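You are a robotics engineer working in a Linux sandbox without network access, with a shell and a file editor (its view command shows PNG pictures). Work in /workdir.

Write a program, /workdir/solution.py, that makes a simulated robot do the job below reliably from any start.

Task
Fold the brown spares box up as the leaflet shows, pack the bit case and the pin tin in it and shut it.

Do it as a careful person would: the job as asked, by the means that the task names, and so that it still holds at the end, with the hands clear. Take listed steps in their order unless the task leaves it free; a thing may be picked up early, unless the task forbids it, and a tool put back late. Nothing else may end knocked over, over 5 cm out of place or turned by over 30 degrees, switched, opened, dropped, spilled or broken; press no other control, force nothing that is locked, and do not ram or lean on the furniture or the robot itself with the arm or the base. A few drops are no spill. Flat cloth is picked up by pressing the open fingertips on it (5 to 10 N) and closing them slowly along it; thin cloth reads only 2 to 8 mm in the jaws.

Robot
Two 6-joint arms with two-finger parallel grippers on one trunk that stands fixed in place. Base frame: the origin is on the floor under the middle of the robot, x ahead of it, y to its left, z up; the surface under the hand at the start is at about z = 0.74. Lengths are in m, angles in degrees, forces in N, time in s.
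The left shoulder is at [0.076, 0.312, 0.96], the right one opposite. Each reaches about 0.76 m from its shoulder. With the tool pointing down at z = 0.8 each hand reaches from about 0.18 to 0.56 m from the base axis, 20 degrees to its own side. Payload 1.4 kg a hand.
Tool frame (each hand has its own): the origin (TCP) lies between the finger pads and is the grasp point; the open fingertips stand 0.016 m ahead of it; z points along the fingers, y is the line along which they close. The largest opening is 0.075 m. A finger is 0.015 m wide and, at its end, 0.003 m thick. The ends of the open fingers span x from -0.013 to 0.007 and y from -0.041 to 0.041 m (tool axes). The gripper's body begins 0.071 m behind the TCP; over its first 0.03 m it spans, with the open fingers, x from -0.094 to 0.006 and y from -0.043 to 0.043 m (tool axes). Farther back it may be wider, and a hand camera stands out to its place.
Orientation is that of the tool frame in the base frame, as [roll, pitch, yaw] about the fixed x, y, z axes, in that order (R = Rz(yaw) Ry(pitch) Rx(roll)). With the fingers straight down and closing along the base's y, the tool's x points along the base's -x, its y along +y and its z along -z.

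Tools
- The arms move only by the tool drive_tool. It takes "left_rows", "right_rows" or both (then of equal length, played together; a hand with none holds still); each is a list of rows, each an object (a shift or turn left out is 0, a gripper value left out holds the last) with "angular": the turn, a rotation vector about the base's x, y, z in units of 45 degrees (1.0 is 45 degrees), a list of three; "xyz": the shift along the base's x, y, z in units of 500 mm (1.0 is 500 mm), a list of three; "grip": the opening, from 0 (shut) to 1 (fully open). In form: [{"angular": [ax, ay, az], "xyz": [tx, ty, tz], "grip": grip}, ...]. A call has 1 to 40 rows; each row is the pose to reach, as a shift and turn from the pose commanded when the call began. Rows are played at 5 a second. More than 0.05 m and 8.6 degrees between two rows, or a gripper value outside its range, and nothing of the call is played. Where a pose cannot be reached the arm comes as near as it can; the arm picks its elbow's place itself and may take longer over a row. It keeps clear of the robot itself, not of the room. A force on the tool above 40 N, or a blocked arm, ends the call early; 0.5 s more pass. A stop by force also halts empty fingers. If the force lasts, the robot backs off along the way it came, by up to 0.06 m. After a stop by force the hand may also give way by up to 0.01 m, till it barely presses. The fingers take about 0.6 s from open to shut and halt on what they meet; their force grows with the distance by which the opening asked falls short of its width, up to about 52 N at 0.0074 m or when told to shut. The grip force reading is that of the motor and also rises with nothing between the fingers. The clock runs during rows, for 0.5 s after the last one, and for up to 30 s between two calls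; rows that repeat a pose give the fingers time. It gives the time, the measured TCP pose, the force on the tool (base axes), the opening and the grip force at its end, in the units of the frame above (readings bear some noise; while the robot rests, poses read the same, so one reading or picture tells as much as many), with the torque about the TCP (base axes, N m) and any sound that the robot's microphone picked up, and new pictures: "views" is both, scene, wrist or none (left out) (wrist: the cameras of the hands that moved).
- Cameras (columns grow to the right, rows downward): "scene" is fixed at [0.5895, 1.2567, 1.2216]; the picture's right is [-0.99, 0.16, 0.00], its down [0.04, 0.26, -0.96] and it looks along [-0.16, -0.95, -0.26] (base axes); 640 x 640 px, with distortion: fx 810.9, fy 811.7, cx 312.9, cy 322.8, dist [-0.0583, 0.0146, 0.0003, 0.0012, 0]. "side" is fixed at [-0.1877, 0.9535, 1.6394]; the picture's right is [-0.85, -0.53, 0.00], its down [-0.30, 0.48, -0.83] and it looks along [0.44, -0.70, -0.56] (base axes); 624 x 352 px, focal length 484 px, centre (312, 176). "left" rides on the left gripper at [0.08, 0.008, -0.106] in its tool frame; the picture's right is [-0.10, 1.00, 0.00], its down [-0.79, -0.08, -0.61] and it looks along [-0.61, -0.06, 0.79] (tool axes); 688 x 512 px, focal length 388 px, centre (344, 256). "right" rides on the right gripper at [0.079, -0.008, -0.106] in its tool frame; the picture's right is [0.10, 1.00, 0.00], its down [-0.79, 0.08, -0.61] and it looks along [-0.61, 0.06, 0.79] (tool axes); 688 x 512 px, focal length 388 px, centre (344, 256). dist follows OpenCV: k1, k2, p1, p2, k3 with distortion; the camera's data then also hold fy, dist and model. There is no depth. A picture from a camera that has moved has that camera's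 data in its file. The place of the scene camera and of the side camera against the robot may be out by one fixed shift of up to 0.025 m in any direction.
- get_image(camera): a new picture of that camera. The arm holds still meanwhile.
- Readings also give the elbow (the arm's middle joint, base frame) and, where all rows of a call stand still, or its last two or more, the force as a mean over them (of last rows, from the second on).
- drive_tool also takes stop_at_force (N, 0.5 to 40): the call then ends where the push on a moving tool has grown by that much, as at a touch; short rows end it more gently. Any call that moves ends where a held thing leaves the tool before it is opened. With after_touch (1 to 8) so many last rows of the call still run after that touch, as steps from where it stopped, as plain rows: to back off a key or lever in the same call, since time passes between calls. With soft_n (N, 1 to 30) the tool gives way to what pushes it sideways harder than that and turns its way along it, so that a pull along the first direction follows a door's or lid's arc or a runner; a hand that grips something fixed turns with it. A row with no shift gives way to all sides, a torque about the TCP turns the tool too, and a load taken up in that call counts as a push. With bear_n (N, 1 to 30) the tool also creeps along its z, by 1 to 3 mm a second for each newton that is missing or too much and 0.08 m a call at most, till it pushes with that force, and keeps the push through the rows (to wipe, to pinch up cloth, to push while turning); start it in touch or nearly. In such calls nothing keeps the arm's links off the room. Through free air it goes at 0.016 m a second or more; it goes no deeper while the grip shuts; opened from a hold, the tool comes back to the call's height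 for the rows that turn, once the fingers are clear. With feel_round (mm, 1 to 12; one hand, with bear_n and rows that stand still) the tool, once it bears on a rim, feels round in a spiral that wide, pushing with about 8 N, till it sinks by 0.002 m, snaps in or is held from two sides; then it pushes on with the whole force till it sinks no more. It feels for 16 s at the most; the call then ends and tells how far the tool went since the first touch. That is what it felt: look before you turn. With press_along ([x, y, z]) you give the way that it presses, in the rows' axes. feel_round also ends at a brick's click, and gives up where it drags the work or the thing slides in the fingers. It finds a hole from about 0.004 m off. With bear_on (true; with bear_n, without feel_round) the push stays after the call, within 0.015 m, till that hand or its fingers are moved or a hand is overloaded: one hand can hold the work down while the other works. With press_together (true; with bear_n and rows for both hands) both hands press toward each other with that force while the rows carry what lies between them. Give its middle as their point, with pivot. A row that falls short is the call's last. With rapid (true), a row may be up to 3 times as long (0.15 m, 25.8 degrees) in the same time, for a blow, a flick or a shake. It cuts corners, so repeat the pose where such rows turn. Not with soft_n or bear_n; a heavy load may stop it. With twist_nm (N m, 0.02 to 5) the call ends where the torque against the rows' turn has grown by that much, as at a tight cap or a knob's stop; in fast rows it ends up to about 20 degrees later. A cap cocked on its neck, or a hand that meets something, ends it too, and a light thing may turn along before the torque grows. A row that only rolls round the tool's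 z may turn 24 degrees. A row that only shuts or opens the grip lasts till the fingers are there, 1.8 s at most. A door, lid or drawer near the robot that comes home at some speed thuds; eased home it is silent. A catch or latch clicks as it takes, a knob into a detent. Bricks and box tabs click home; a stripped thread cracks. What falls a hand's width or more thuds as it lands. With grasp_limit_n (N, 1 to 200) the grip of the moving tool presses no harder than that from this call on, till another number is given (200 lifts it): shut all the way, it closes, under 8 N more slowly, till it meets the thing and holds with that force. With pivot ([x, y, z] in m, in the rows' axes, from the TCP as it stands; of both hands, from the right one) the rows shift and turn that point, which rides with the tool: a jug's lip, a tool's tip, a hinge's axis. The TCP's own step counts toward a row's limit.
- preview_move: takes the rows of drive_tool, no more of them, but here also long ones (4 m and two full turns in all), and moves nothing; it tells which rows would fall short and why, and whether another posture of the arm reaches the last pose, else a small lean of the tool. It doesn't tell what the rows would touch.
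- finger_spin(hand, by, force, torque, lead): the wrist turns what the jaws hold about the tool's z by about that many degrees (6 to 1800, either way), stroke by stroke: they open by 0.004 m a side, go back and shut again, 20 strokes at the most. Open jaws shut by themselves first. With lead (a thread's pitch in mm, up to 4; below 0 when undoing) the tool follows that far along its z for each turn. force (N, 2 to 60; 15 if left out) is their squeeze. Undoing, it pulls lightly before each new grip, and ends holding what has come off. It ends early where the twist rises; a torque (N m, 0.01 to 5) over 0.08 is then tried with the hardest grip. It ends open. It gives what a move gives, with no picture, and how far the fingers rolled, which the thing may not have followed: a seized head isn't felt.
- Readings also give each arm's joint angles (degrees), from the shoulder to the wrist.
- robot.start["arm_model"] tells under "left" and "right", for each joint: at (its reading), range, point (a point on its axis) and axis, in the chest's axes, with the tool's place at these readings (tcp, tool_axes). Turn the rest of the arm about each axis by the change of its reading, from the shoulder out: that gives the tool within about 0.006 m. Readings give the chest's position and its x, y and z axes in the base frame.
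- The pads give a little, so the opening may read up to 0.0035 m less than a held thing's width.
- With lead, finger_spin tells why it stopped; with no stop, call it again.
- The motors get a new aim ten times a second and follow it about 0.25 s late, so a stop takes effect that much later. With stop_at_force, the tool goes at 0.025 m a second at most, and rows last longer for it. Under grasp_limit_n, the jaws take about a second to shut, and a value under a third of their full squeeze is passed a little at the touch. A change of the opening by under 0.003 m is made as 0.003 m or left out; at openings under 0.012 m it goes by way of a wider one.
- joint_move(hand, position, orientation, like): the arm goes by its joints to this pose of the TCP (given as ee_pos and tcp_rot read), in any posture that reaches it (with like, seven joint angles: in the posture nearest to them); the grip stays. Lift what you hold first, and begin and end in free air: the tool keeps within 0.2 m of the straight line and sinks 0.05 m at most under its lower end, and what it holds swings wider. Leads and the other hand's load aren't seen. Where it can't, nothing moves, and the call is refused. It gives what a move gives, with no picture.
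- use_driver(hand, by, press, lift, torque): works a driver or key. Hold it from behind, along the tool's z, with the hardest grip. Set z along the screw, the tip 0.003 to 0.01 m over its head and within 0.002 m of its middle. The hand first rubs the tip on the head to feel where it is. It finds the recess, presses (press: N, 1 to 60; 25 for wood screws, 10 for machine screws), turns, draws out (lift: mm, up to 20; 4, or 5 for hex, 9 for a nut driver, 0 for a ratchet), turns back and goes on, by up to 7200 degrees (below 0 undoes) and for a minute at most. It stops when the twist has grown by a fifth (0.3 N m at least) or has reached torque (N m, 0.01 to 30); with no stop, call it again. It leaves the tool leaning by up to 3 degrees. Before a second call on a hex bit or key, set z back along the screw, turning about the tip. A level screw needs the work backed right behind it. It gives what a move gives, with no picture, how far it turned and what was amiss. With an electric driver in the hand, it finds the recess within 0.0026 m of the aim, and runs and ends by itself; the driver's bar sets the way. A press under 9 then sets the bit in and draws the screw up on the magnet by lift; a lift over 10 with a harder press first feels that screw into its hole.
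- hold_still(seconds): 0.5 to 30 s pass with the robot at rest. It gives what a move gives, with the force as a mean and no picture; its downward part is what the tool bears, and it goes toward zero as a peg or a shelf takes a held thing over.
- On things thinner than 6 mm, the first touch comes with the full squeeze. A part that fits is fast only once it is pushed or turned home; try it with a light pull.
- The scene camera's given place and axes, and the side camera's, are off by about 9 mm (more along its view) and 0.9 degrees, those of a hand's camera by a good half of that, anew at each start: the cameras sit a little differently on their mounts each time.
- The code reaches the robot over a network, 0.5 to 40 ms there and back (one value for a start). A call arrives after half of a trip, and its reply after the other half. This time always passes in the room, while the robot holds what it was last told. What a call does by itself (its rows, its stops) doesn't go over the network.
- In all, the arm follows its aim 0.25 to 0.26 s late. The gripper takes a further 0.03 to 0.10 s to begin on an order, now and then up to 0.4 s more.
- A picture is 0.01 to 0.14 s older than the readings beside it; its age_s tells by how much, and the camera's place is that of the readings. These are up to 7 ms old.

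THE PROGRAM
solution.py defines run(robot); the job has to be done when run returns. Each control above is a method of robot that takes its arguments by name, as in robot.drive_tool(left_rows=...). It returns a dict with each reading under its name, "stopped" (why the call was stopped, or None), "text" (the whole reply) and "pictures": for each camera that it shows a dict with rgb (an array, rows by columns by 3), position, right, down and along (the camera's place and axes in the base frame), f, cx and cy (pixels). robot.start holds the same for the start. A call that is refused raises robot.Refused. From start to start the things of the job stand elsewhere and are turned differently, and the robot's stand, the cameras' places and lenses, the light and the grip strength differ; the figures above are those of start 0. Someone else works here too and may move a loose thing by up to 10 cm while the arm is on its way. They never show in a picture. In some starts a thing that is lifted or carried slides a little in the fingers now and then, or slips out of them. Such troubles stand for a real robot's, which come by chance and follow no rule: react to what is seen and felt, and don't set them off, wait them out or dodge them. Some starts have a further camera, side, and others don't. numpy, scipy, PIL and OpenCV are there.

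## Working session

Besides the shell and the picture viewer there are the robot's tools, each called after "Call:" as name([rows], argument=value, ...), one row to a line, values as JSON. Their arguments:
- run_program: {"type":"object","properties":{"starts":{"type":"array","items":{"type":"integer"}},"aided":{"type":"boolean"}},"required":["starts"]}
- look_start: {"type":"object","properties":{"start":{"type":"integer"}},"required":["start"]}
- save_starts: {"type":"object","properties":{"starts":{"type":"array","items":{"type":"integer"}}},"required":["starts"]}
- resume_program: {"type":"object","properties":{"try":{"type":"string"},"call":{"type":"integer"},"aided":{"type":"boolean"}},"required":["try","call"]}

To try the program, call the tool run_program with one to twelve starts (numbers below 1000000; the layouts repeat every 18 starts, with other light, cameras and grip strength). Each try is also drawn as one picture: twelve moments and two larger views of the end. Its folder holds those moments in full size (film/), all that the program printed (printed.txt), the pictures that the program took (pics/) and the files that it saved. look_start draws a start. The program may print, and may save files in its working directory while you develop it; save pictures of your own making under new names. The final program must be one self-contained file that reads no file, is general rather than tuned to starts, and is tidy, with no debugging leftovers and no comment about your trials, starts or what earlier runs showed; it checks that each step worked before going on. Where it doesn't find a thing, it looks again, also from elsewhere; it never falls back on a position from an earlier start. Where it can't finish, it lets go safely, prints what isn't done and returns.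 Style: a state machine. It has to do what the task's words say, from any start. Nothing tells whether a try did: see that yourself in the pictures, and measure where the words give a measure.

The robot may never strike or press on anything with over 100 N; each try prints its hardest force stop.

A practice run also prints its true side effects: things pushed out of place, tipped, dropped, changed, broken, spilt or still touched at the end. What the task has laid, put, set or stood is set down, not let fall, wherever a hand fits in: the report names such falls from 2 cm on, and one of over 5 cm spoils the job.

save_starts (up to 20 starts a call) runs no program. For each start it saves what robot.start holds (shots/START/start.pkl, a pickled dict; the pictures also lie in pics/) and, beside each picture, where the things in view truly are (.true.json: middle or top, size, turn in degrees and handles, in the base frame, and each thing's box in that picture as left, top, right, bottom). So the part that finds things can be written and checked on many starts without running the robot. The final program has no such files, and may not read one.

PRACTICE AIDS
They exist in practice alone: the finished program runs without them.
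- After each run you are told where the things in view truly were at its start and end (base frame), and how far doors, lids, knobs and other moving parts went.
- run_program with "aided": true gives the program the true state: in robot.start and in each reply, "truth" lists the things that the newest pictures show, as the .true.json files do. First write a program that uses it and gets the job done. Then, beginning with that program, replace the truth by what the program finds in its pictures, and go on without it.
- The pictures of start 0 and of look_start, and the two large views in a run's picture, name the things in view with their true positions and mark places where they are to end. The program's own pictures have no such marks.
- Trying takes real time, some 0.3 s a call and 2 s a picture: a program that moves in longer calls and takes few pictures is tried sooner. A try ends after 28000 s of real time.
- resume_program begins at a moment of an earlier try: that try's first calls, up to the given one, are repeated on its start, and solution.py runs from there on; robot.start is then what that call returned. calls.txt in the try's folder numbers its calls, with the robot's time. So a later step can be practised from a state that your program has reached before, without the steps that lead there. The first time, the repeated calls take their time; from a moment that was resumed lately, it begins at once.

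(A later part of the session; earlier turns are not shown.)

```bash
cd /workdir; wc -l src/*; cat src/1_math.py src/2_arm.py
```

```text
  126 src/1_math.py
  228 src/2_arm.py
  118 src/3_box.py
  196 src/4_see.py
  244 src/5_base.py
  443 src/6_fold.py
  161 src/7_pack.py
  119 src/8_job.py
 1635 total
"""Fold the spares box, pack the bit case and the pin tin in it and shut it.

The hand cameras are calibrated on the flat blank and then follow a hinged model
of the box. The job is a state machine: every state has a test on what was last
seen and felt, and the first state whose test fails is the one to run.
"""
import re
from collections import Counter
from contextlib import suppress
from dataclasses import dataclass, field, replace
from functools import partial
from itertools import islice, product
from typing import Callable

import cv2
import numpy as np
from scipy.ndimage import map_coordinates
from scipy.optimize import least_squares
from scipy.spatial import cKDTree
from scipy.spatial.transform import Rotation

MM = 1e-3
TABLE = 0.74
SIDES = {"left": 1, "right": -1}
OTHER = {"left": "right", "right": "left"}
X, Y, Z = np.eye(3)
DOWN = np.diag([-1.0, 1.0, -1.0])


class Trouble(Exception):
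    """A step did not go as planned."""


# ---------------------------------------------------------------- geometry

def unit(v):
    v = np.asarray(v, float)
    return v / np.linalg.norm(v)


def sin(degrees):
    return np.sin(np.radians(degrees))


def cos(degrees):
    return np.cos(np.radians(degrees))


def bearing(v):
    return np.degrees(np.arctan2(v[1], v[0]))


def wrap(degrees):
    return (degrees + 180) % 360 - 180


def expm(v):
    """Rotation matrix of a rotation vector."""
    return cv2.Rodrigues(np.array(v, float))[0]


def logm(r):
    return Rotation.from_matrix(r).as_rotvec()


def turn(axis, degrees):
    return expm(unit(axis) * np.radians(degrees))


def squared(m):
    u, _, v = np.linalg.svd(m)
    return u @ v


def pose(r=None, p=(0, 0, 0)):
    t = np.eye(4)
    if r is not None:
        t[:3, :3] = r
    t[:3, 3] = p
    return t


def inv(t):
    return pose(t[:3, :3].T, -t[:3, :3].T @ t[:3, 3])


def apply(t, points):
    return np.asarray(points, float) @ t[:3, :3].T + t[:3, 3]


def twist(x):
    return pose(expm(x[3:6]), x[:3])


def about(point, axis, degrees):
    """The motion that turns space about a line."""
    r = turn(axis, degrees)
    return pose(r, point - r @ point)


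def blend(a, b, s):
    r = expm(s * logm(b[:3, :3] @ a[:3, :3].T)) @ a[:3, :3]
    return pose(r, a[:3, 3] + s * (b[:3, 3] - a[:3, 3]))


def gap(a, b):
    """Distance (m) and angle (degrees) between two poses."""
    return (np.linalg.norm(a[:3, 3] - b[:3, 3]),
            np.degrees(np.linalg.norm(logm(a[:3, :3] @ b[:3, :3].T))))


def on_table(x, y, yaw=0.0):
    return pose(turn(Z, yaw), (x, y, TABLE))


def yaw_of(t):
    return bearing(t[:2, 0])


def hand(heading, lean=0.0, toward=None):
    """Tool orientation: fingers down, the camera looking along `heading`, then
    leant so that the tips point `lean` degrees to the bearing `toward`."""
    axis = np.cross(turn(Z, heading if toward is None else toward) @ X, Z)
    return turn(axis, lean) @ turn(Z, heading) @ DOWN


# ---------------------------------------------------------------- arms

JOINTS = [0, 1, 3, 4, 5, 6]
JOINT_STIFFNESS = np.array([80.0, 80.0, 80.0, 10.0, 10.0, 10.0])  # N m / rad
JOINT_PLAY = 0.004                     # rad by which friction makes a joint trail
WIDE = 75.0                            # the largest opening, mm
FULL_GRIP = 200                        # lifts the limit on the grip's force
TIP = np.array([-0.002, 0.0, 0.016])   # between the fingertips, tool frame
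PLATFORM = (0.19, 0.855)               # the robot's deck lies behind this x and below this z


@dataclass(frozen=True)
class Way:
    """A waypoint: the true tool pose, the opening (mm), and the force (base axes)
    that the tool is to exert at `point` (tool frame)."""
    pose: np.ndarray
    opening: float = 0.0
    push: np.ndarray = field(default_factory=lambda: np.zeros(3))
    point: np.ndarray = field(default_factory=TIP.copy)

    def moved(self, motion):
        return replace(self, pose=motion @ self.pose)

    def up(self, mm):
        return self.moved(pose(p=Z * mm * MM))

    def back(self, mm):
        return replace(self, pose=self.pose @ pose(p=-Z * mm * MM))

    def opened(self, mm):
        return replace(self, opening=mm)

    def pressing(self, newtons):
        return replace(self, push=-Z * newtons)

    def toward(self, other, s):
        return Way(blend(self.pose, other.pose, s), self.opening + s * (other.opening - self.opening),
                   self.push + s * (other.push - self.push), self.point + s * (other.point - self.point))

    def hull(self):
        """Points on the gripper's body, wrist, camera and fingers, base frame."""
        points = list(product(np.linspace(-94, 6, 7), np.linspace(-43, 43, 6), (-71, -101)))
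        points += [(32 * cos(a), 32 * sin(a), z) for a in range(0, 360, 45) for z in (-120, -150, -180, -210)]
        points += product((65, 95), (-15, 15), (-121, -91))
        for back in np.linspace(0, 87, 8):
            thick = 3 + min(0.38 * back, 25)
            points += [(x, e * (self.opening / 2 + y), 16 - back) for e in (1, -1) for y in (0, thick)
                       for x in np.linspace(-8 - min(0.7 * back, 45), 5, 3)]
        return apply(self.pose, np.array(points) * MM)


def touch(frame, spot, rot, opening=0.0, push=(0, 0, 0), at=(0, 0, 0)):
    """The waypoint that brings the point `at` (mm from between the fingertips, tool axes)
    to `spot` (mm). Spot, orientation and push are given in `frame`."""
    point = TIP + np.array(at) * MM
    return Way(frame @ pose(rot, np.array(spot) * MM - rot @ point), opening, frame[:3, :3] @ push, point)


def camera_pose(picture):
    axes = np.array([picture["right"], picture["down"], picture["along"]]).T
    return pose(squared(axes), picture["position"])


class Arm:
    """One arm: its kinematics, its calibration and what it was last told.
    `read` poses are those of the motors, `true` poses are calibrated."""

    def __init__(self, start, side):
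        self.side, self.sign = side, SIDES[side]
        model, chest = start["arm_model"][side], np.array(start["chest position"])
        self.q0 = np.radians(np.array(model["at"])[JOINTS])
        self.limits = np.radians(np.array(model["range"])[JOINTS])
        self.points = np.array(model["point"])[JOINTS] + chest
        self.axes = np.array([unit(a) for a in np.array(model["axis"])[JOINTS]])
        self.tool0 = pose(squared(np.array(model["tool_axes"]).T), model["tcp"] + chest)
        self.offsets, self.mount_error = np.zeros(6), np.zeros(6)
        self.take(start)
        self.mount = inv(self.read) @ camera_pose(start["pictures"][side])
        self.settle()

    def take(self, reply):
        key = self.side + "_"
        rot = Rotation.from_euler("xyz", reply[key + "tcp_rot"], degrees=True)
        self.read = pose(rot.as_matrix(), reply[key + "ee_pos"])
        self.joints = list(reply[key + "joint angles"])
        self.q = np.radians(np.array(self.joints)[JOINTS])
        self.opening = reply[key + "grip_width"] / MM

    def settle(self):
        """Take the measured pose as the commanded one."""
        self.command, self.way = self.read, Way(self.tool, self.opening)
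        self.aim, self.lead = self.ik(self.way.pose, self.q)[0], np.zeros(6)

    def chain(self, q):
        """Tool pose, joint axes and joint points for joint angles q."""
        r, p, axes, points = np.eye(3), np.zeros(3), [], []
        for axis, point, angle in zip(self.axes, self.points, q - self.q0):
            axes.append(r @ axis)
            points.append(r @ point + p)
            step = expm(axis * angle)
            p = p + r @ (point - step @ point)
            r = r @ step
        return pose(r, p) @ self.tool0, np.array(axes), np.array(points)

    def fk(self, q):
        return self.chain(q)[0]

    def ik(self, target, q=None):
        """Joint angles for a pose and their margin to the limits (degrees; < 0: out of reach)."""
        if q is None:
            q = [-self.sign * np.radians(self.facing(target[:3, 3])), 0.6, 1.0, 1.0, 1.57, 0.0]
        q, weight = np.array(q, float), np.array([1, 1, 1, 0.2, 0.2, 0.2])
        for _ in range(25):
            t, axes, points = self.chain(q)
            error = np.r_[target[:3, 3] - t[:3, 3], logm(target[:3, :3] @ t[:3, :3].T)]
            if np.abs(error).max() < 2e-5:
                q[5] = np.radians(wrap(np.degrees(q[5])))
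                read = q - self.offsets
                return q, np.degrees(min((read - self.limits[:, 0]).min(), (self.limits[:, 1] - read).min()))
            jac = np.vstack([np.cross(axes, t[:3, 3] - points).T, axes.T]) * weight[:, None]
            step = np.linalg.solve(jac.T @ jac + 1e-6 * np.eye(6), jac.T @ (error * weight))
            q += step * min(1, 0.5 / np.abs(step).max())
        return q, -90.0

    def facing(self, point):
        """The bearing of a point from the arm's foot."""
        return bearing(point[:2] - self.points[0, :2])

    def read_joints(self, read):
        return self.ik(read, self.q)[0]

    @property
    def tool(self):
        return self.fk(self.read_joints(self.read) + self.offsets)

    def eye(self, q):
        """The true camera pose at the joint readings q."""
        return self.fk(q + self.offsets) @ self.mount @ twist(self.mount_error)

    def commands(self, ways):
        """The poses to command along these waypoints: the soft joints are led by
        their play and wound up by the torque that the push takes."""
        poses, aim, lead = [], self.aim, self.lead
        for way in ways:
            q, margin = self.ik(way.pose, aim)
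            if margin < -3:
                raise Trouble(f"the {self.side} hand cannot reach")
            lead, aim = np.clip(lead + 2 * (q - aim), -JOINT_PLAY, JOINT_PLAY), q
            t, axes, points = self.chain(q)
            torque = (np.cross(apply(t, way.point) - points, way.push) * axes).sum(1)
            poses.append((self.fk(q + lead - self.offsets + torque / JOINT_STIFFNESS), way, aim, lead))
        return poses

    def row(self, command, opening):
        return {"xyz": list((command[:3, 3] - self.command[:3, 3]) / 0.5),
                "angular": list(np.degrees(logm(command[:3, :3] @ self.command[:3, :3].T)) / 45),
                "grip": float(np.clip(opening / WIDE, 0, 1))}


class Rig:
    """Both arms, moved along waypoints."""

    def __init__(self, robot):
        self.robot, self.clicks = robot, 0
        self.arms = {side: Arm(robot.start, side) for side in SIDES}

    def __getitem__(self, side):
        return self.arms[side]

    def rows(self, paths, speed, spin):
        """Waypoints at 5 a second; hands pass their n-th waypoints together."""
        now, rows = {side: self[side].way for side in paths}, {side: [] for side in paths}
        for i in range(max(map(len, paths.values()))):
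            then, seconds = {side: path[min(i, len(path) - 1)] for side, path in paths.items()}, 0.2
            for a, b in zip(now.values(), then.values()):
                distance, angle = gap(a.pose, b.pose)
                seconds = max(seconds, distance / speed, angle / spin, abs(a.opening - b.opening) / 125,
                              np.linalg.norm(a.push - b.push) / 12.5)
            count = int(np.ceil(seconds * 5 - 1e-6))
            for side in paths:
                rows[side] += [now[side].toward(then[side], (j + 1) / count) for j in range(count)]
            now = then
        return rows

    def play(self, paths, speed=0.1, spin=35, hold=0.2, carrying=False, **options):
        """Move along the paths (side -> waypoints) and rest for `hold` seconds."""
        todo = self.rows(paths, speed, spin)
        todo = {side: self[side].commands(ways + ways[-1:] * round(hold * 5)) for side, ways in todo.items()}
        while count := min(40, *map(len, todo.values())):
            rows = {side + "_rows": [self[side].row(step[0], step[1].opening) for step in steps[:count]]
                    for side, steps in todo.items()}
            reply = self.call(self.robot.drive_tool, **rows, **options)
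            lost = not carrying and re.search(r"row (\d+).*held thing left", reply["stopped"] or "")
            if not lost and (reply["stopped"] or "out of reach" in reply["text"]):
                raise Trouble(reply["stopped"] or "out of reach")
            # Card also leaves the jaws by design, so the move goes on and its caller reads the opening.
            count = min(count, int(lost.group(1))) if lost else count
            for side, steps in todo.items():
                arm = self[side]
                arm.command, arm.way, arm.aim, arm.lead = steps[count - 1]
                if lost:
                    arm.command = arm.read
                del steps[:count]

    def call(self, control, **arguments):
        try:
            reply = control(**arguments)
        except self.robot.Refused as refusal:
            raise Trouble(f"refused: {refusal}")
        for arm in self.arms.values():
            arm.take(reply)
        self.clicks += "click" in reply["text"]
        return reply

    def relax(self):
        """Command both hands to where they are, so that neither pushes and both commands are known."""
        for side, arm in self.arms.items():
            read, angles = arm.read, Rotation.from_matrix(arm.read[:3, :3]).as_euler("xyz", degrees=True)
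            self.call(self.robot.joint_move, hand=side, position=list(read[:3, 3]), orientation=list(angles),
                      like=arm.joints)
            arm.settle()
            arm.command = read

    def view(self, side):
        arm, picture = self[side], self.robot.get_image(camera=side)["pictures"][side]
        return View(picture, arm, arm.read_joints(camera_pose(picture) @ inv(arm.mount)))
```

```bash
cd /workdir; cat src/3_box.py src/4_see.py
```

```text
# ---------------------------------------------------------------- the box
# Box frame: u toward the lid, v to the left, z up from the table; mm on the flat blank.

CARD = 3.0
FOLD, WALL, SIDE_FOLD, LID_FOLD, WING_FOLD, FLAP_FOLD = 61.5, 43.0, 91.5, 104.5, 87.0, 218.0
EAR_FOLD, INNER_FOLD = 58.2, -111.3


def mirrored(half):
    return half + [(u, -v) for u, v in half[::-1]]


def blank():
    """Panel name -> (parent, point on the crease, axis of the crease, outline); parents come first."""
    panels = {
        "base": (None, None, None, mirrored([(-FOLD, SIDE_FOLD), (FOLD, SIDE_FOLD)])),
        "front": ("base", (-FOLD, 0), Y, mirrored([(-104.6, 93.2), (-FOLD, 93.2)])),
        "top": ("front", (-104.6, 0), Y, mirrored([(INNER_FOLD, 89.0), (-104.6, 89.4)])),
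        "inner": ("top", (INNER_FOLD, 0), Y, mirrored([(-152.4, 86.3), (INNER_FOLD, 89.0)])),
        "back": ("base", (FOLD, 0), -Y, mirrored([(FOLD, 91.8), (LID_FOLD, 91.8)])),
        "lid": ("back", (LID_FOLD, 0), -Y, mirrored([(LID_FOLD, 87.3), (FLAP_FOLD, 87.6)])),
        "flap": ("lid", (FLAP_FOLD, 0), -Y, mirrored([(FLAP_FOLD, 82.5), (253.1, 70.6)])),
    }
    for side, e in SIDES.items():
        for name, parent, (u0, v0), axis, outline in (
                (" tab", "inner", (-152.4, 0), Y, [(-152.4, 33), (-155.4, 35), (-155.4, 66), (-152.4, 68)]),
                (" side", "base", (0, SIDE_FOLD), e * X,
                 [(-EAR_FOLD, SIDE_FOLD), (-EAR_FOLD, 135), (EAR_FOLD, 135), (EAR_FOLD, SIDE_FOLD)]),
                (" front ear", side + " side", (-EAR_FOLD, 0), Y,
                 [(-EAR_FOLD, 95.1), (-114, 95.1), (-114, 123), (-93.8, 133.1), (-EAR_FOLD, 133.1)]),
                (" back ear", side + " side", (EAR_FOLD, 0), -Y,
                 [(EAR_FOLD, 133), (89, 133), (108.9, 122.9), (108.9, 95), (EAR_FOLD, 95)]),
                (" wing", "lid", (0, WING_FOLD), e * X, [(110.6, 87), (112.6, 94.4), (118, 102.2), (129.4, 111.6),
                                                         (149.2, 122.3), (197.8, 122.3), (211.3, 87)])):
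            panels[side + name] = (parent, (u0, e * v0), axis, [(u, e * v) for u, v in outline])
    return panels


def both_faces(points):
    return np.array([(u, v, z) for z in (0, CARD) for u, v in points]) * MM


def rim(outline, spacing=4.0):
    """Points along a panel's edges, on both its faces, and the edges' directions."""
    points, directions = [], []
    for a, b in zip(np.array(outline), np.roll(outline, -1, 0)):
        length = np.linalg.norm(b - a)
        for s in np.linspace(3, length - 3, int(length / spacing)) if length > 7 else ():
            points.append(a + (b - a) * s / length)
            directions.append(np.r_[(b - a) / length, 0])
    return both_faces(points), np.array(directions * 2)


PANELS = blank()
CORNERS = {name: both_faces(panel[3]) for name, panel in PANELS.items()}
RIMS = {name: rim(panel[3]) for name, panel in PANELS.items()}


def lineage(name):
    """The creases between the base and a panel."""
    return [] if name == "base" else lineage(PANELS[name][0]) + [name]


def crease(name, angle):
    _, point, axis, _ = PANELS[name]
    return about(np.r_[point, CARD / 2] * MM, axis, angle)


@dataclass(frozen=True)
class Box:
    """Where the box stands and how far each crease is bent (degrees)."""
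    pose: np.ndarray
    angles: dict = field(default_factory=lambda: dict.fromkeys(PANELS, 0.0))

    def __getitem__(self, name):
        return self.angles[name]

    def at(self, where):
        return replace(self, pose=where)

    def bent(self, angles):
        return replace(self, angles={**self.angles, **angles})

    def local(self, name, angles=None):
        """The motion that takes a panel from the flat blank to its place, in the box frame."""
        angles, motion = {**self.angles, **(angles or {})}, np.eye(4)
        for link in lineage(name):
            motion = motion @ crease(link, angles[link])
        return motion

    def on(self, name, point, angles=None):
        """Where a point of the blank (mm) lies in the box frame, and its panel's inward normal."""
        motion = self.local(name, angles)
        return apply(motion, np.array(point) * MM) / MM, motion[:3, 2]

    def frames(self):
        frames = {"base": self.pose}
        for name, (parent, *_) in PANELS.items():
            if parent:
                frames[name] = frames[parent] @ crease(name, self[name]) if self[name] else frames[parent]
        return frames

    def solids(self):
        return [apply(frame, CORNERS[name]) for name, frame in self.frames().items()]

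    def edges(self):
        """Points on all edges, the edges' directions and the names of their panels."""
        frames = self.frames()
        return (np.vstack([apply(frames[name], RIMS[name][0]) for name in PANELS]),
                np.vstack([RIMS[name][1] @ frames[name][:3, :3].T for name in PANELS]),
                np.concatenate([[name] * len(RIMS[name][0]) for name in PANELS]))


def spring(angle, length=186.0):
    """The torque (N m) that bends a fresh crease of this length (mm) so far."""
    return 0.0046 * length / 186 * (min(angle, 15) + 0.35 * max(0, angle - 15))


# ---------------------------------------------------------------- seeing

COARSE = 4                          # pixels to a cell of the coarse search
CELL = 0.004                        # the table map's cell (m), ...
MAP_FROM, MAP_SHAPE = np.array([0.05, -0.6]), (210, 300)   # ... its first cell and its size
ITEMS = {"bit case": (74.0, 46.0, 18.0), "pin tin": (62.0, 42.0, 18.0)}


class View:
    """A hand camera's picture, sorted by colour, with the joint readings it was taken at."""

    def __init__(self, picture, arm, q):
        self.arm, self.q, self.eye = arm, q, arm.eye(q)
        self.f, self.centre = picture["f"], np.array([picture["cx"], picture["cy"]])
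        red, green, blue = cv2.split(cv2.GaussianBlur(picture["rgb"].astype(np.float32), (0, 0), 0.9) + 4)
        warm, cool, lit = np.log(red / green), np.log(blue / green), np.maximum(red, np.maximum(green, blue))
        self.warmth = red - green
        self.table = (warm < -0.04) & (cool > -0.55) & (cool < 0.08) & (lit > 35)
        self.card = (warm > 0.14) & (cool > -2.2 * warm) & (cool < -0.6 * warm) & (lit > 55)
        self.colour = {"bit case": (cool > 0.16) & (warm < -0.08) & (lit > 40),
                       "pin tin": (cool < -0.95) & (cool < -3.2 * warm) & (warm > 0.03) & (lit > 60)}
        self.votes = cv2.resize(self.card.astype(np.float32) - self.table, None, fx=1 / COARSE, fy=1 / COARSE,
                                interpolation=cv2.INTER_AREA)

    def project(self, points):
        seen = apply(inv(self.eye), points)
        return seen[..., :2] / np.maximum(seen[..., 2:], 0.02) * self.f + self.centre

    def silhouette(self, solids, scale):
        mask = np.zeros([round(n * scale) for n in self.table.shape], np.uint8)
        pixels = np.round(((self.project(np.vstack(solids)) + 0.5) * scale - 0.5) * 16).astype(np.int32)
        for corners in np.split(pixels, np.cumsum([len(solid) for solid in solids])[:-1]):
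            cv2.fillConvexPoly(mask, cv2.convexHull(corners), 1, shift=4)
        return mask

    def sample(self, image, pixels, scale=1):
        at = (pixels + 0.5) * scale - 0.5
        return map_coordinates(image.astype(np.float32), [at[..., 1], at[..., 0]], order=1)

    def mapped(self, mask, height=0.0):
        """A mask of the picture as a map of the level plane so high above the table."""
        cells = MAP_FROM + np.moveaxis(np.indices(MAP_SHAPE), 0, -1) * CELL
        return self.sample(mask, self.project(np.dstack([cells, np.full(MAP_SHAPE, TABLE + height)]))) > 0.5

    def unproject(self, pixels, height):
        rays = np.c_[(pixels - self.centre) / self.f, np.ones(len(pixels))] @ self.eye[:3, :3].T
        return self.eye[:3, 3] + rays * (TABLE + height - self.eye[2, 3]) / np.minimum(rays[:, 2:], -0.05)


def match(box, views, creases=(), step=16.0):
    """Shift the box and bend the given creases until its silhouette covers the most card
    and the least table. Gives the box and its score."""
    expected = box

    def score(trial):
        solids = trial.solids()
        covered = sum(view.votes[view.silhouette(solids, 1 / COARSE) > 0].sum() for view in views)
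        return covered - sum(min(abs(trial[name] - expected[name]), 30) for name in creases)

    best = score(box)
    while step > 1.5:
        middle = np.vstack(box.solids()).mean(0)
        trials = []
        for s in (step, -step):
            trials += [box.at(pose(p=axis * s * MM) @ box.pose) for axis in (X, Y)]
            trials += [box.at(about(middle, Z, s / 2) @ box.pose)]
            trials += [box.bent({name: np.clip(box[name] + k * s, 0, 105)}) for name in creases for k in (1, 4)]
        scores = [score(trial) for trial in trials]
        if max(scores) > best:
            box, best = trials[np.argmax(scores)], max(scores)
        else:
            step /= 2
    return box, best


def outline_errors(view, box, reach):
    """Seek the border between card and table within `reach` pixels of the box's outline.
    Gives the edge points, their panels, their normals in the picture and the borders' distances."""
    points, directions, names = box.edges()
    pixels = view.project(points)
    along = view.project(points + directions * MM) - pixels
    normals = along[:, ::-1] * (1, -1) / (np.linalg.norm(along, axis=1, keepdims=True) + 1e-9)
    mask = view.silhouette(box.solids(), 2)
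    outward = view.sample(mask, pixels - 1.2 * normals, 2) - view.sample(mask, pixels + 1.2 * normals, 2)
    keep = (np.abs(outward) > 0.7) & (pixels > 4).all(1) & (pixels < np.array(view.table.shape[::-1]) - 5).all(1)
    points, names, pixels, normals = points[keep], names[keep], pixels[keep], (normals * np.sign(outward)[:, None])[keep]

    steps = np.arange(-reach - 1.5, reach + 1.6, 0.5)
    profile = view.sample(view.warmth, pixels[:, None] + steps[:, None] * normals[:, None])
    drop, steps = profile[:, :-4] - profile[:, 4:], steps[2:-2]
    i = np.clip((drop * np.exp(-0.5 * (steps / reach) ** 2)).argmax(1), 1, len(steps) - 2)
    before, peak, after = (drop[np.arange(len(i)), i + k] for k in (-1, 0, 1))
    errors = steps[i] + 0.25 * np.clip((before - after) / np.minimum(before - 2 * peak + after, -1e-6), -2, 2)
    found = pixels + errors[:, None] * normals
    good = ((peak > 9) & (view.sample(view.table, found + 3 * normals) > 0.5)
            & (view.sample(view.card, found - 3 * normals) + view.sample(view.card, found - 6 * normals) > 0.5))
    return points[good], names[good], normals[good], errors[good]


def refine(box, views, creases=(), free=(0, 1, 5), reaches=(10, 6, 4, 3)):
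    """Fit the box's pose (the `free` ones of three shifts and three turns) and the given creases
    to the borders seen. Gives the box, the number of borders and the share of them that it meets."""
    expected, errors = box, np.zeros(0)
    stiffness = np.r_[np.array([1 / 0.02] * 3 + [1 / 0.1] * 3)[list(free)], [1 / 0.02] * len(creases)] ** 2
    for reach in reaches:
        frames, origin, rates, errors = box.frames(), box.pose[:3, 3], [], []
        for view in views:
            points, names, normals, error = outline_errors(view, box, reach)
            seen = apply(inv(view.eye), points)
            slope = np.c_[normals, -(normals * seen[:, :2]).sum(1) / seen[:, 2]] * view.f / seen[:, 2:]
            slope = slope @ view.eye[:3, :3].T
            columns = [np.c_[slope, np.cross(points - origin, slope)][:, free]]
            for name in creases:
                _, point, axis, _ = PANELS[name]
                lever = points - apply(frames[name], np.r_[point, CARD / 2] * MM)
                moves = np.isin(names, [panel for panel in PANELS if name in lineage(panel)])
                columns.append((moves * (np.cross(lever, slope) @ frames[name][:3, :3] @ axis))[:, None])
            rates.append(np.hstack(columns))
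            errors.append(error)
        rates, errors = np.vstack(rates), np.concatenate(errors)
        if len(errors) < 30:
            return box, len(errors), 0.0
        pull = np.r_[np.zeros(len(free)), [np.radians(expected[name] - box[name]) for name in creases]]
        change = np.zeros(len(pull))
        for _ in range(6):
            weights = 1 / (1 + ((errors - rates @ change) / (reach / 3)) ** 2)
            change = np.linalg.solve(rates.T * weights @ rates + np.diag(stiffness),
                                     rates.T @ (weights * errors) + stiffness * pull)
        errors = errors - rates @ change
        motion = np.zeros(6)
        motion[list(free)] = change[:len(free)]
        box = box.at(pose(expm(motion[3:]) @ box.pose[:3, :3], origin + motion[:3]))
        box = box.bent({name: box[name] + np.degrees(d) for name, d in zip(creases, change[len(free):])})
    return box, len(errors), np.mean(np.abs(errors) < 2.5)


def search(box, views):
    """The box's pose with nothing known of where it stands, or None if there is no card in sight."""
    seen = [(view.mapped(view.card), view.mapped(view.table)) for view in views]
    cells = sum(card.astype(int) - table for card, table in seen) > 0
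    cells[round((0.68 - MAP_FROM[0]) / CELL):] = False
    cells = cv2.morphologyEx(cells.astype(np.uint8), cv2.MORPH_OPEN, np.ones((9, 9), np.uint8))
    count, _, stats, middles = cv2.connectedComponentsWithStats(cells)
    if count < 2:
        return None
    middle = MAP_FROM + middles[1 + stats[1:, cv2.CC_STAT_AREA].argmax()][::-1] * CELL
    offset = pose(p=-np.vstack(box.at(np.eye(4)).solids()).mean(0) * (1, 1, 0))
    return max((match(box.at(on_table(*middle, yaw) @ offset), views, step=32) for yaw in range(0, 360, 45)),
               key=lambda found: found[1])[0]


def find_item(name, view):
    """The pose of an item lying on the table (x along its length) and how far its
    outline is from the item's size (mm), or None."""
    length, width, height = ITEMS[name]
    mask = cv2.morphologyEx(view.colour[name].astype(np.uint8), cv2.MORPH_OPEN, np.ones((2, 2), np.uint8))
    count, labels = cv2.connectedComponents(cv2.dilate(mask, np.ones((9, 9), np.uint8)))
    found = []
    for label in range(1, count):
        pixels = np.argwhere((labels == label) & (mask > 0))[:, ::-1].astype(np.float32)
        if len(pixels) < 150:
            continue
        pixels = cv2.convexHull(pixels)[:, 0]
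        top, waist = ((view.unproject(pixels, h * MM)[:, :2] / MM).astype(np.float32) for h in (height, height / 2))
        area, footprint = cv2.intersectConvexConvex(top, waist)
        if area > 0.3 * length * width:
            middle, size, yaw = cv2.minAreaRect(footprint)
            misfit = abs(max(size) - length) + abs(min(size) - width)
            found.append((on_table(*np.array(middle) * MM, yaw + 90 * (size[0] < size[1])), misfit))
    return min(found, key=lambda item: item[1], default=None)


def item_solid(name, where):
    length, width, height = ITEMS[name]
    return apply(where, np.array(list(product((-length / 2, length / 2), (-width / 2, width / 2), (0, height)))) * MM)


def footprint(solids):
    """The table map's cells under the solids."""
    cells = np.zeros(MAP_SHAPE, np.uint8)
    for solid in solids:
        corners = np.round((solid[:, 1::-1] - MAP_FROM[::-1]) / CELL).astype(np.int32)
        cv2.fillConvexPoly(cells, cv2.convexHull(corners), 1)
    return cells > 0


def distance_to(cells):
    """Each cell's distance to the given ones (m); negative among them."""
    outside, inside = (cv2.distanceTransform(mask.astype(np.uint8), cv2.DIST_L2, 5) for mask in (~cells, cells))
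    return np.clip(outside - inside, -1e3, 1e3) * CELL


def look_up(table_map, points):
    return map_coordinates(table_map, ((points[:, :2] - MAP_FROM) / CELL).T, order=1, mode="nearest")
```

```bash
cd /workdir; cat src/5_base.py
```

```text
# ---------------------------------------------------------------- keeping track

HEAD_ROOM = 1.01   # nothing on the table is higher than this


def parked(side):
    return Way(pose(hand(0, 15), (0.23, SIDES[side] * 0.33, 1.0)), WIDE)


def viewpoint(target, heading, out, height, roll=0.0):
    """The hand's waypoint for a picture of `target` from `out` short of it and `height` above it."""
    rot = hand(heading, bearing((height, out)) - 26) @ turn(Z, roll)
    eye = np.r_[target[:2], TABLE + height] - turn(Z, heading) @ X * out
    return Way(pose(rot, eye - rot @ (0.08, 0, -0.106)), WIDE)


def between(ways, spacing=0.025):
    """The waypoints with others put in between them."""
    dense = ways[:1]
    for a, b in zip(ways, ways[1:]):
        distance, angle = gap(a.pose, b.pose)
        count = int(max(distance / spacing, angle / 15)) + 1
        dense += [a.toward(b, (i + 1) / count) for i in range(count)]
    return dense


class Bench:
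    """The robot at its table: what it knows of the room, the box and the items, and how it finds out."""

    def __init__(self, robot):
        self.rig, self.box, self.items = Rig(robot), None, {}
        self.play = self.rig.play
        x, y = MAP_FROM[:, None, None] + np.indices(MAP_SHAPE) * CELL
        self.room = distance_to((x > 0.65) | (x > 0.29) & (y < -0.19))
        self.calibrated = False

    @property
    def latched(self):
        """Whether the front's tabs have been heard to click."""
        return self.rig.clicks > 0

    def obstacles(self, but=None):
        """Points on the box and on the items, except the one named."""
        points = [self.box.edges()[0]] if self.box else [np.zeros((1, 3))]
        for name, where in self.items.items():
            if name != but:
                grid = product(np.linspace(-0.5, 0.5, 8), np.linspace(-0.5, 0.5, 6), (0.5, 1))
                points.append(apply(where, np.array(list(grid)) * ITEMS[name] * MM))
        return cKDTree(np.vstack(points))

    def leeway(self, points):
        """How far the points keep from the deck and from the ground plan of what stands in the room (m)."""
        x, _, z = points.T
        return min(np.maximum(x - PLATFORM[0], z - PLATFORM[1]).min() + 0.008, z.min() - TABLE + 0.01,
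                   np.maximum(look_up(self.room, points), z - HEAD_ROOM).min())

    def fits(self, side, ways, avoid=None, leeway=0.008):
        """Whether the hand can follow these waypoints clear of the room and of the points to avoid."""
        q = None
        for way in between(ways):
            points = way.hull()
            if self.leeway(points) < leeway or avoid is not None and avoid.query(points)[0].min() < 0.007:
                return False
            q, margin = self.rig[side].ik(way.pose, q)
            if margin < 3:
                return False
        return True

    def risen(self, side, mm=0):
        """The hand's waypoint, free of any push, so much higher."""
        return self.rig[side].way.pressing(0).up(mm)

    def lift(self, *sides, by=70):
        self.play({side: [self.risen(side), self.risen(side, 10), self.risen(side, by)] for side in sides}, 0.12)

    def route(self, side, goal):
        """Waypoints to the goal through free air: straight if that is clear, else over the top."""
        def overhead(way):
            foot, facing = self.rig[side].points[0, :2], self.rig[side].facing(way.pose[:3, 3])
            spot = foot + unit(way.pose[:2, 3] - foot) * min(np.linalg.norm(way.pose[:2, 3] - foot), 0.44)
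            return Way(pose(hand(facing, 15), (*spot, 1.04)), way.opening)

        now, avoid = self.risen(side), self.obstacles()
        start = now.up(max(0, min(TABLE + 0.15, goal.pose[2, 3]) - now.pose[2, 3]) / MM)
        leeway = min(0.012, self.leeway(start.hull()), self.leeway(goal.hull())) - 0.004
        for via in ([], [overhead(goal)], [overhead(start)]):
            if self.fits(side, between([start, *via, goal])[1:-1], avoid, leeway):
                return [start, *via, goal]
        return [start, overhead(start), overhead(goal), goal]

    def travel(self, ways):
        self.play({side: self.route(side, way) for side, way in ways.items()}, 0.2, hold=0.4)

    def approach(self, ways):
        """Travel to waypoints over the box, and see that it has not been moved meanwhile."""
        self.travel(ways)
        view = self.rig.view(next(iter(ways)))
        inside = cv2.erode(view.silhouette(self.box.solids(), 1 / COARSE), np.ones((9, 9), np.uint8)) > 0
        if (view.votes[inside] < -0.5).sum() > 30 + 0.02 * inside.sum():
            raise Trouble("the box is not where it was")

    def haul(self, ends, newtons):
        """Press fingertips on a thing and take it along, each from its first waypoint to its second.
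        The fingers creep ahead of the thing a little, and the soft arms trail."""
        paths = {}
        for side, (a, b) in ends.items():
            push = newtons * (0.55 * unit(b.pose[:3, 3] - a.pose[:3, 3]) - Z)
            paths[side] = [a, a.pressing(newtons)] + [replace(a.toward(b, s), push=push) for s in (0.1, 1.04)]
        self.play({side: [a.up(12)] for side, (a, b) in ends.items()}, 0.15)
        self.play(paths, 0.06)
        for _ in range(3):
            lags = {side: (path[-1].pose - self.rig[side].tool)[:3, 3] * (1, 1, 0) for side, path in paths.items()}
            if max(map(np.linalg.norm, lags.values())) < 0.003:
                break
            self.play({side: [replace(self.rig[side].way, push=self.rig[side].way.push + np.clip(250 * lag, -2, 2))]
                       for side, lag in lags.items()})
        self.play({side: [path[-1].pressing(newtons), path[-1].pressing(0), path[-1].pressing(0).up(15)]
                   for side, path in paths.items()}, 0.06)

    def park(self, *sides):
        self.travel({side: parked(side) for side in sides})

    def survey(self):
        """Pictures of the whole table."""
        views = []
        for x, y in ((0.27, 0.30), (0.30, 0.13)):
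            self.travel({side: Way(pose(hand(0, 8), (x, e * y, 1.04)), WIDE) for side, e in SIDES.items()})
            views += [self.rig.view(side) for side in SIDES]
        return views

    def blank_views(self, side, box):
        """Pictures of the flat blank from postures that between them move every joint,
        each with the blank's pose as it sees it."""
        arm, rng, sights = self.rig[side], np.random.default_rng(0), []
        for roll in (0, -40, -75, -100, -20, 35, 70, 100, 30):
            for _ in range(120):
                target = apply(box.pose, (rng.uniform(-0.02, 0.08), 0, 0))
                rot = (turn(Z, arm.facing(target)) @ turn(Y, -rng.uniform(0, 32)) @ turn(X, rng.uniform(-25, 25))
                       @ turn(Z, arm.sign * roll * rng.uniform(0.8, 1)) @ DOWN)
                eye = target - rot @ (-0.38, 0, 0.92) * rng.uniform(0.21, 0.31)
                way = Way(pose(rot, eye - rot @ (0.08, 0, -0.106)), WIDE)
                x, y, z = way.pose[:3, 3]
                if z > TABLE + 0.07 and arm.sign * y > -0.12 and x > 0.22 and self.fits(side, [arm.way, way][::-1]):
                    self.play({side: [way]}, 0.2, hold=0.4)
                    view = self.rig.view(side)
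                    found, borders, share = refine(match(box, [view])[0], [view], free=range(6),
                                                   reaches=(24, 14, 8, 5, 3, 3))
                    if borders > 100 and share > 0.85:
                        sights.append((view, inv(view.eye) @ found.pose))
                    break
        return sights

    def calibrate(self):
        """Find the blank, and the joint offsets and camera mounts that make all pictures of it agree."""
        box = search(Box(np.eye(4)), self.survey())
        if box is None:
            raise Trouble("no blank in sight")
        sights = []
        for side in ("right", "left"):
            self.park(OTHER[side])
            sights += self.blank_views(side, box)
        if min(sum(view.arm is self.rig[side] for view, _ in sights) for side in SIDES) < 5:
            raise Trouble("too few good pictures of the blank")

        def adopt(x):
            for arm, errors in zip(self.rig.arms.values(), x[3:].reshape(2, 12)):
                arm.mount_error, arm.offsets = errors[:6], errors[6:]
            return box.pose @ twist((x[0], x[1], 0, 0, 0, x[2]))

        def residuals(x):
            blank_pose, misses = adopt(x), []
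            for view, seen in sights:
                miss = seen @ inv(blank_pose) @ view.arm.eye(view.q)
                turned = logm(miss[:3, :3])
                misses += [(miss[:3, 3] + np.cross(turned, (0, 0, 0.15))) / 0.0005, turned / np.radians(0.15)]
            spread = np.r_[0.05, 0.05, 0.1, np.tile([0.004] * 3 + [0.007] * 3 + [0.01] * 3 + [0.035] * 3, 2)]
            return np.r_[np.concatenate(misses), x / spread]

        fit = least_squares(residuals, np.zeros(27), x_scale=0.01, loss="soft_l1", f_scale=2, max_nfev=12)
        agreed = fit.fun[:6 * len(sights)].std() < 2.2
        self.box = box.at(adopt(fit.x * agreed))
        for arm in self.rig.arms.values():
            arm.way = replace(arm.way, pose=arm.fk(arm.read_joints(arm.command) + arm.offsets))
        if not agreed:
            raise Trouble("the pictures of the blank disagree")
        for view, _ in sights:
            view.eye = view.arm.eye(view.q)
        self.map_room([view for view, _ in sights] + self.survey())
        self.calibrated = True

    def map_room(self, views):
        """Note the items, and take as free only what shows bare table, the blank or an item."""
        for name in ITEMS:
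            self.note_item(name, views)
        loose = self.box.solids() + [item_solid(name, where) for name, where in self.items.items()]
        free = np.any([view.mapped(view.table) for view in views], 0) | (distance_to(footprint(loose)) < 0.012)
        free[:round((0.28 - MAP_FROM[0]) / CELL)] = True
        self.room = distance_to(cv2.morphologyEx((~free).astype(np.uint8), cv2.MORPH_OPEN, np.ones((9, 9))) > 0)

    def note_item(self, name, views):
        """Note the item's pose from the picture that shows it best. Gives the misfit there (mm)."""
        found = [item for item in (find_item(name, view) for view in views) if item]
        where, misfit = min(found, key=lambda item: item[1], default=(None, np.inf))
        if misfit < 30:
            self.items[name] = where
        return misfit

    def lookouts(self, side):
        """The waypoints from which this hand can look at the box, the best first."""
        e, target = SIDES[side], apply(self.box.pose, (0.015, 0, 0))
        ways = (viewpoint(target + Y * e * aside, -e * heading, out, height) for heading, out, height, aside in
                ((78, 0.215, 0.27, 0), (55, 0.2, 0.3, 0.04), (95, 0.2, 0.31, 0.03), (30, 0.15, 0.31, 0.07)))
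        return (way for way in ways if self.fits(side, [way]))

    def look(self, expected=None, sides=SIDES):
        """Find the box again, and how far the creases are bent that were to come to the expected angles."""
        expected, views = expected or {}, []
        lookouts = {side: self.lookouts(side) for side in sides}
        for attempt in range(3):
            ways = {side: way for side in sides if (way := next(lookouts[side], None))}
            if ways:
                self.travel(ways)
                views += [self.rig.view(side) for side in ways]
            if attempt == 2 and len(sides) == 2:
                views += self.survey()
            guesses = [self.box.bent(expected), self.box] if expected else [self.box]
            if attempt:
                guesses += [found for guess in guesses if (found := search(guess, views))]
            box = max((match(guess, views, expected) for guess in guesses), key=lambda found: found[1])[0]
            box, borders, share = refine(box, views, expected)
            if borders > 60 * len(sides) and share > 0.7:
                self.box = box
                for name in ITEMS:
                    self.glimpse(name, views)
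                return views
        raise Trouble("the box is not to be seen")

    def glimpse(self, name, views):
        """Note the item's pose if one of the pictures shows all of it."""
        known = dict(self.items)
        if self.note_item(name, views) > 8:
            self.items = known
```

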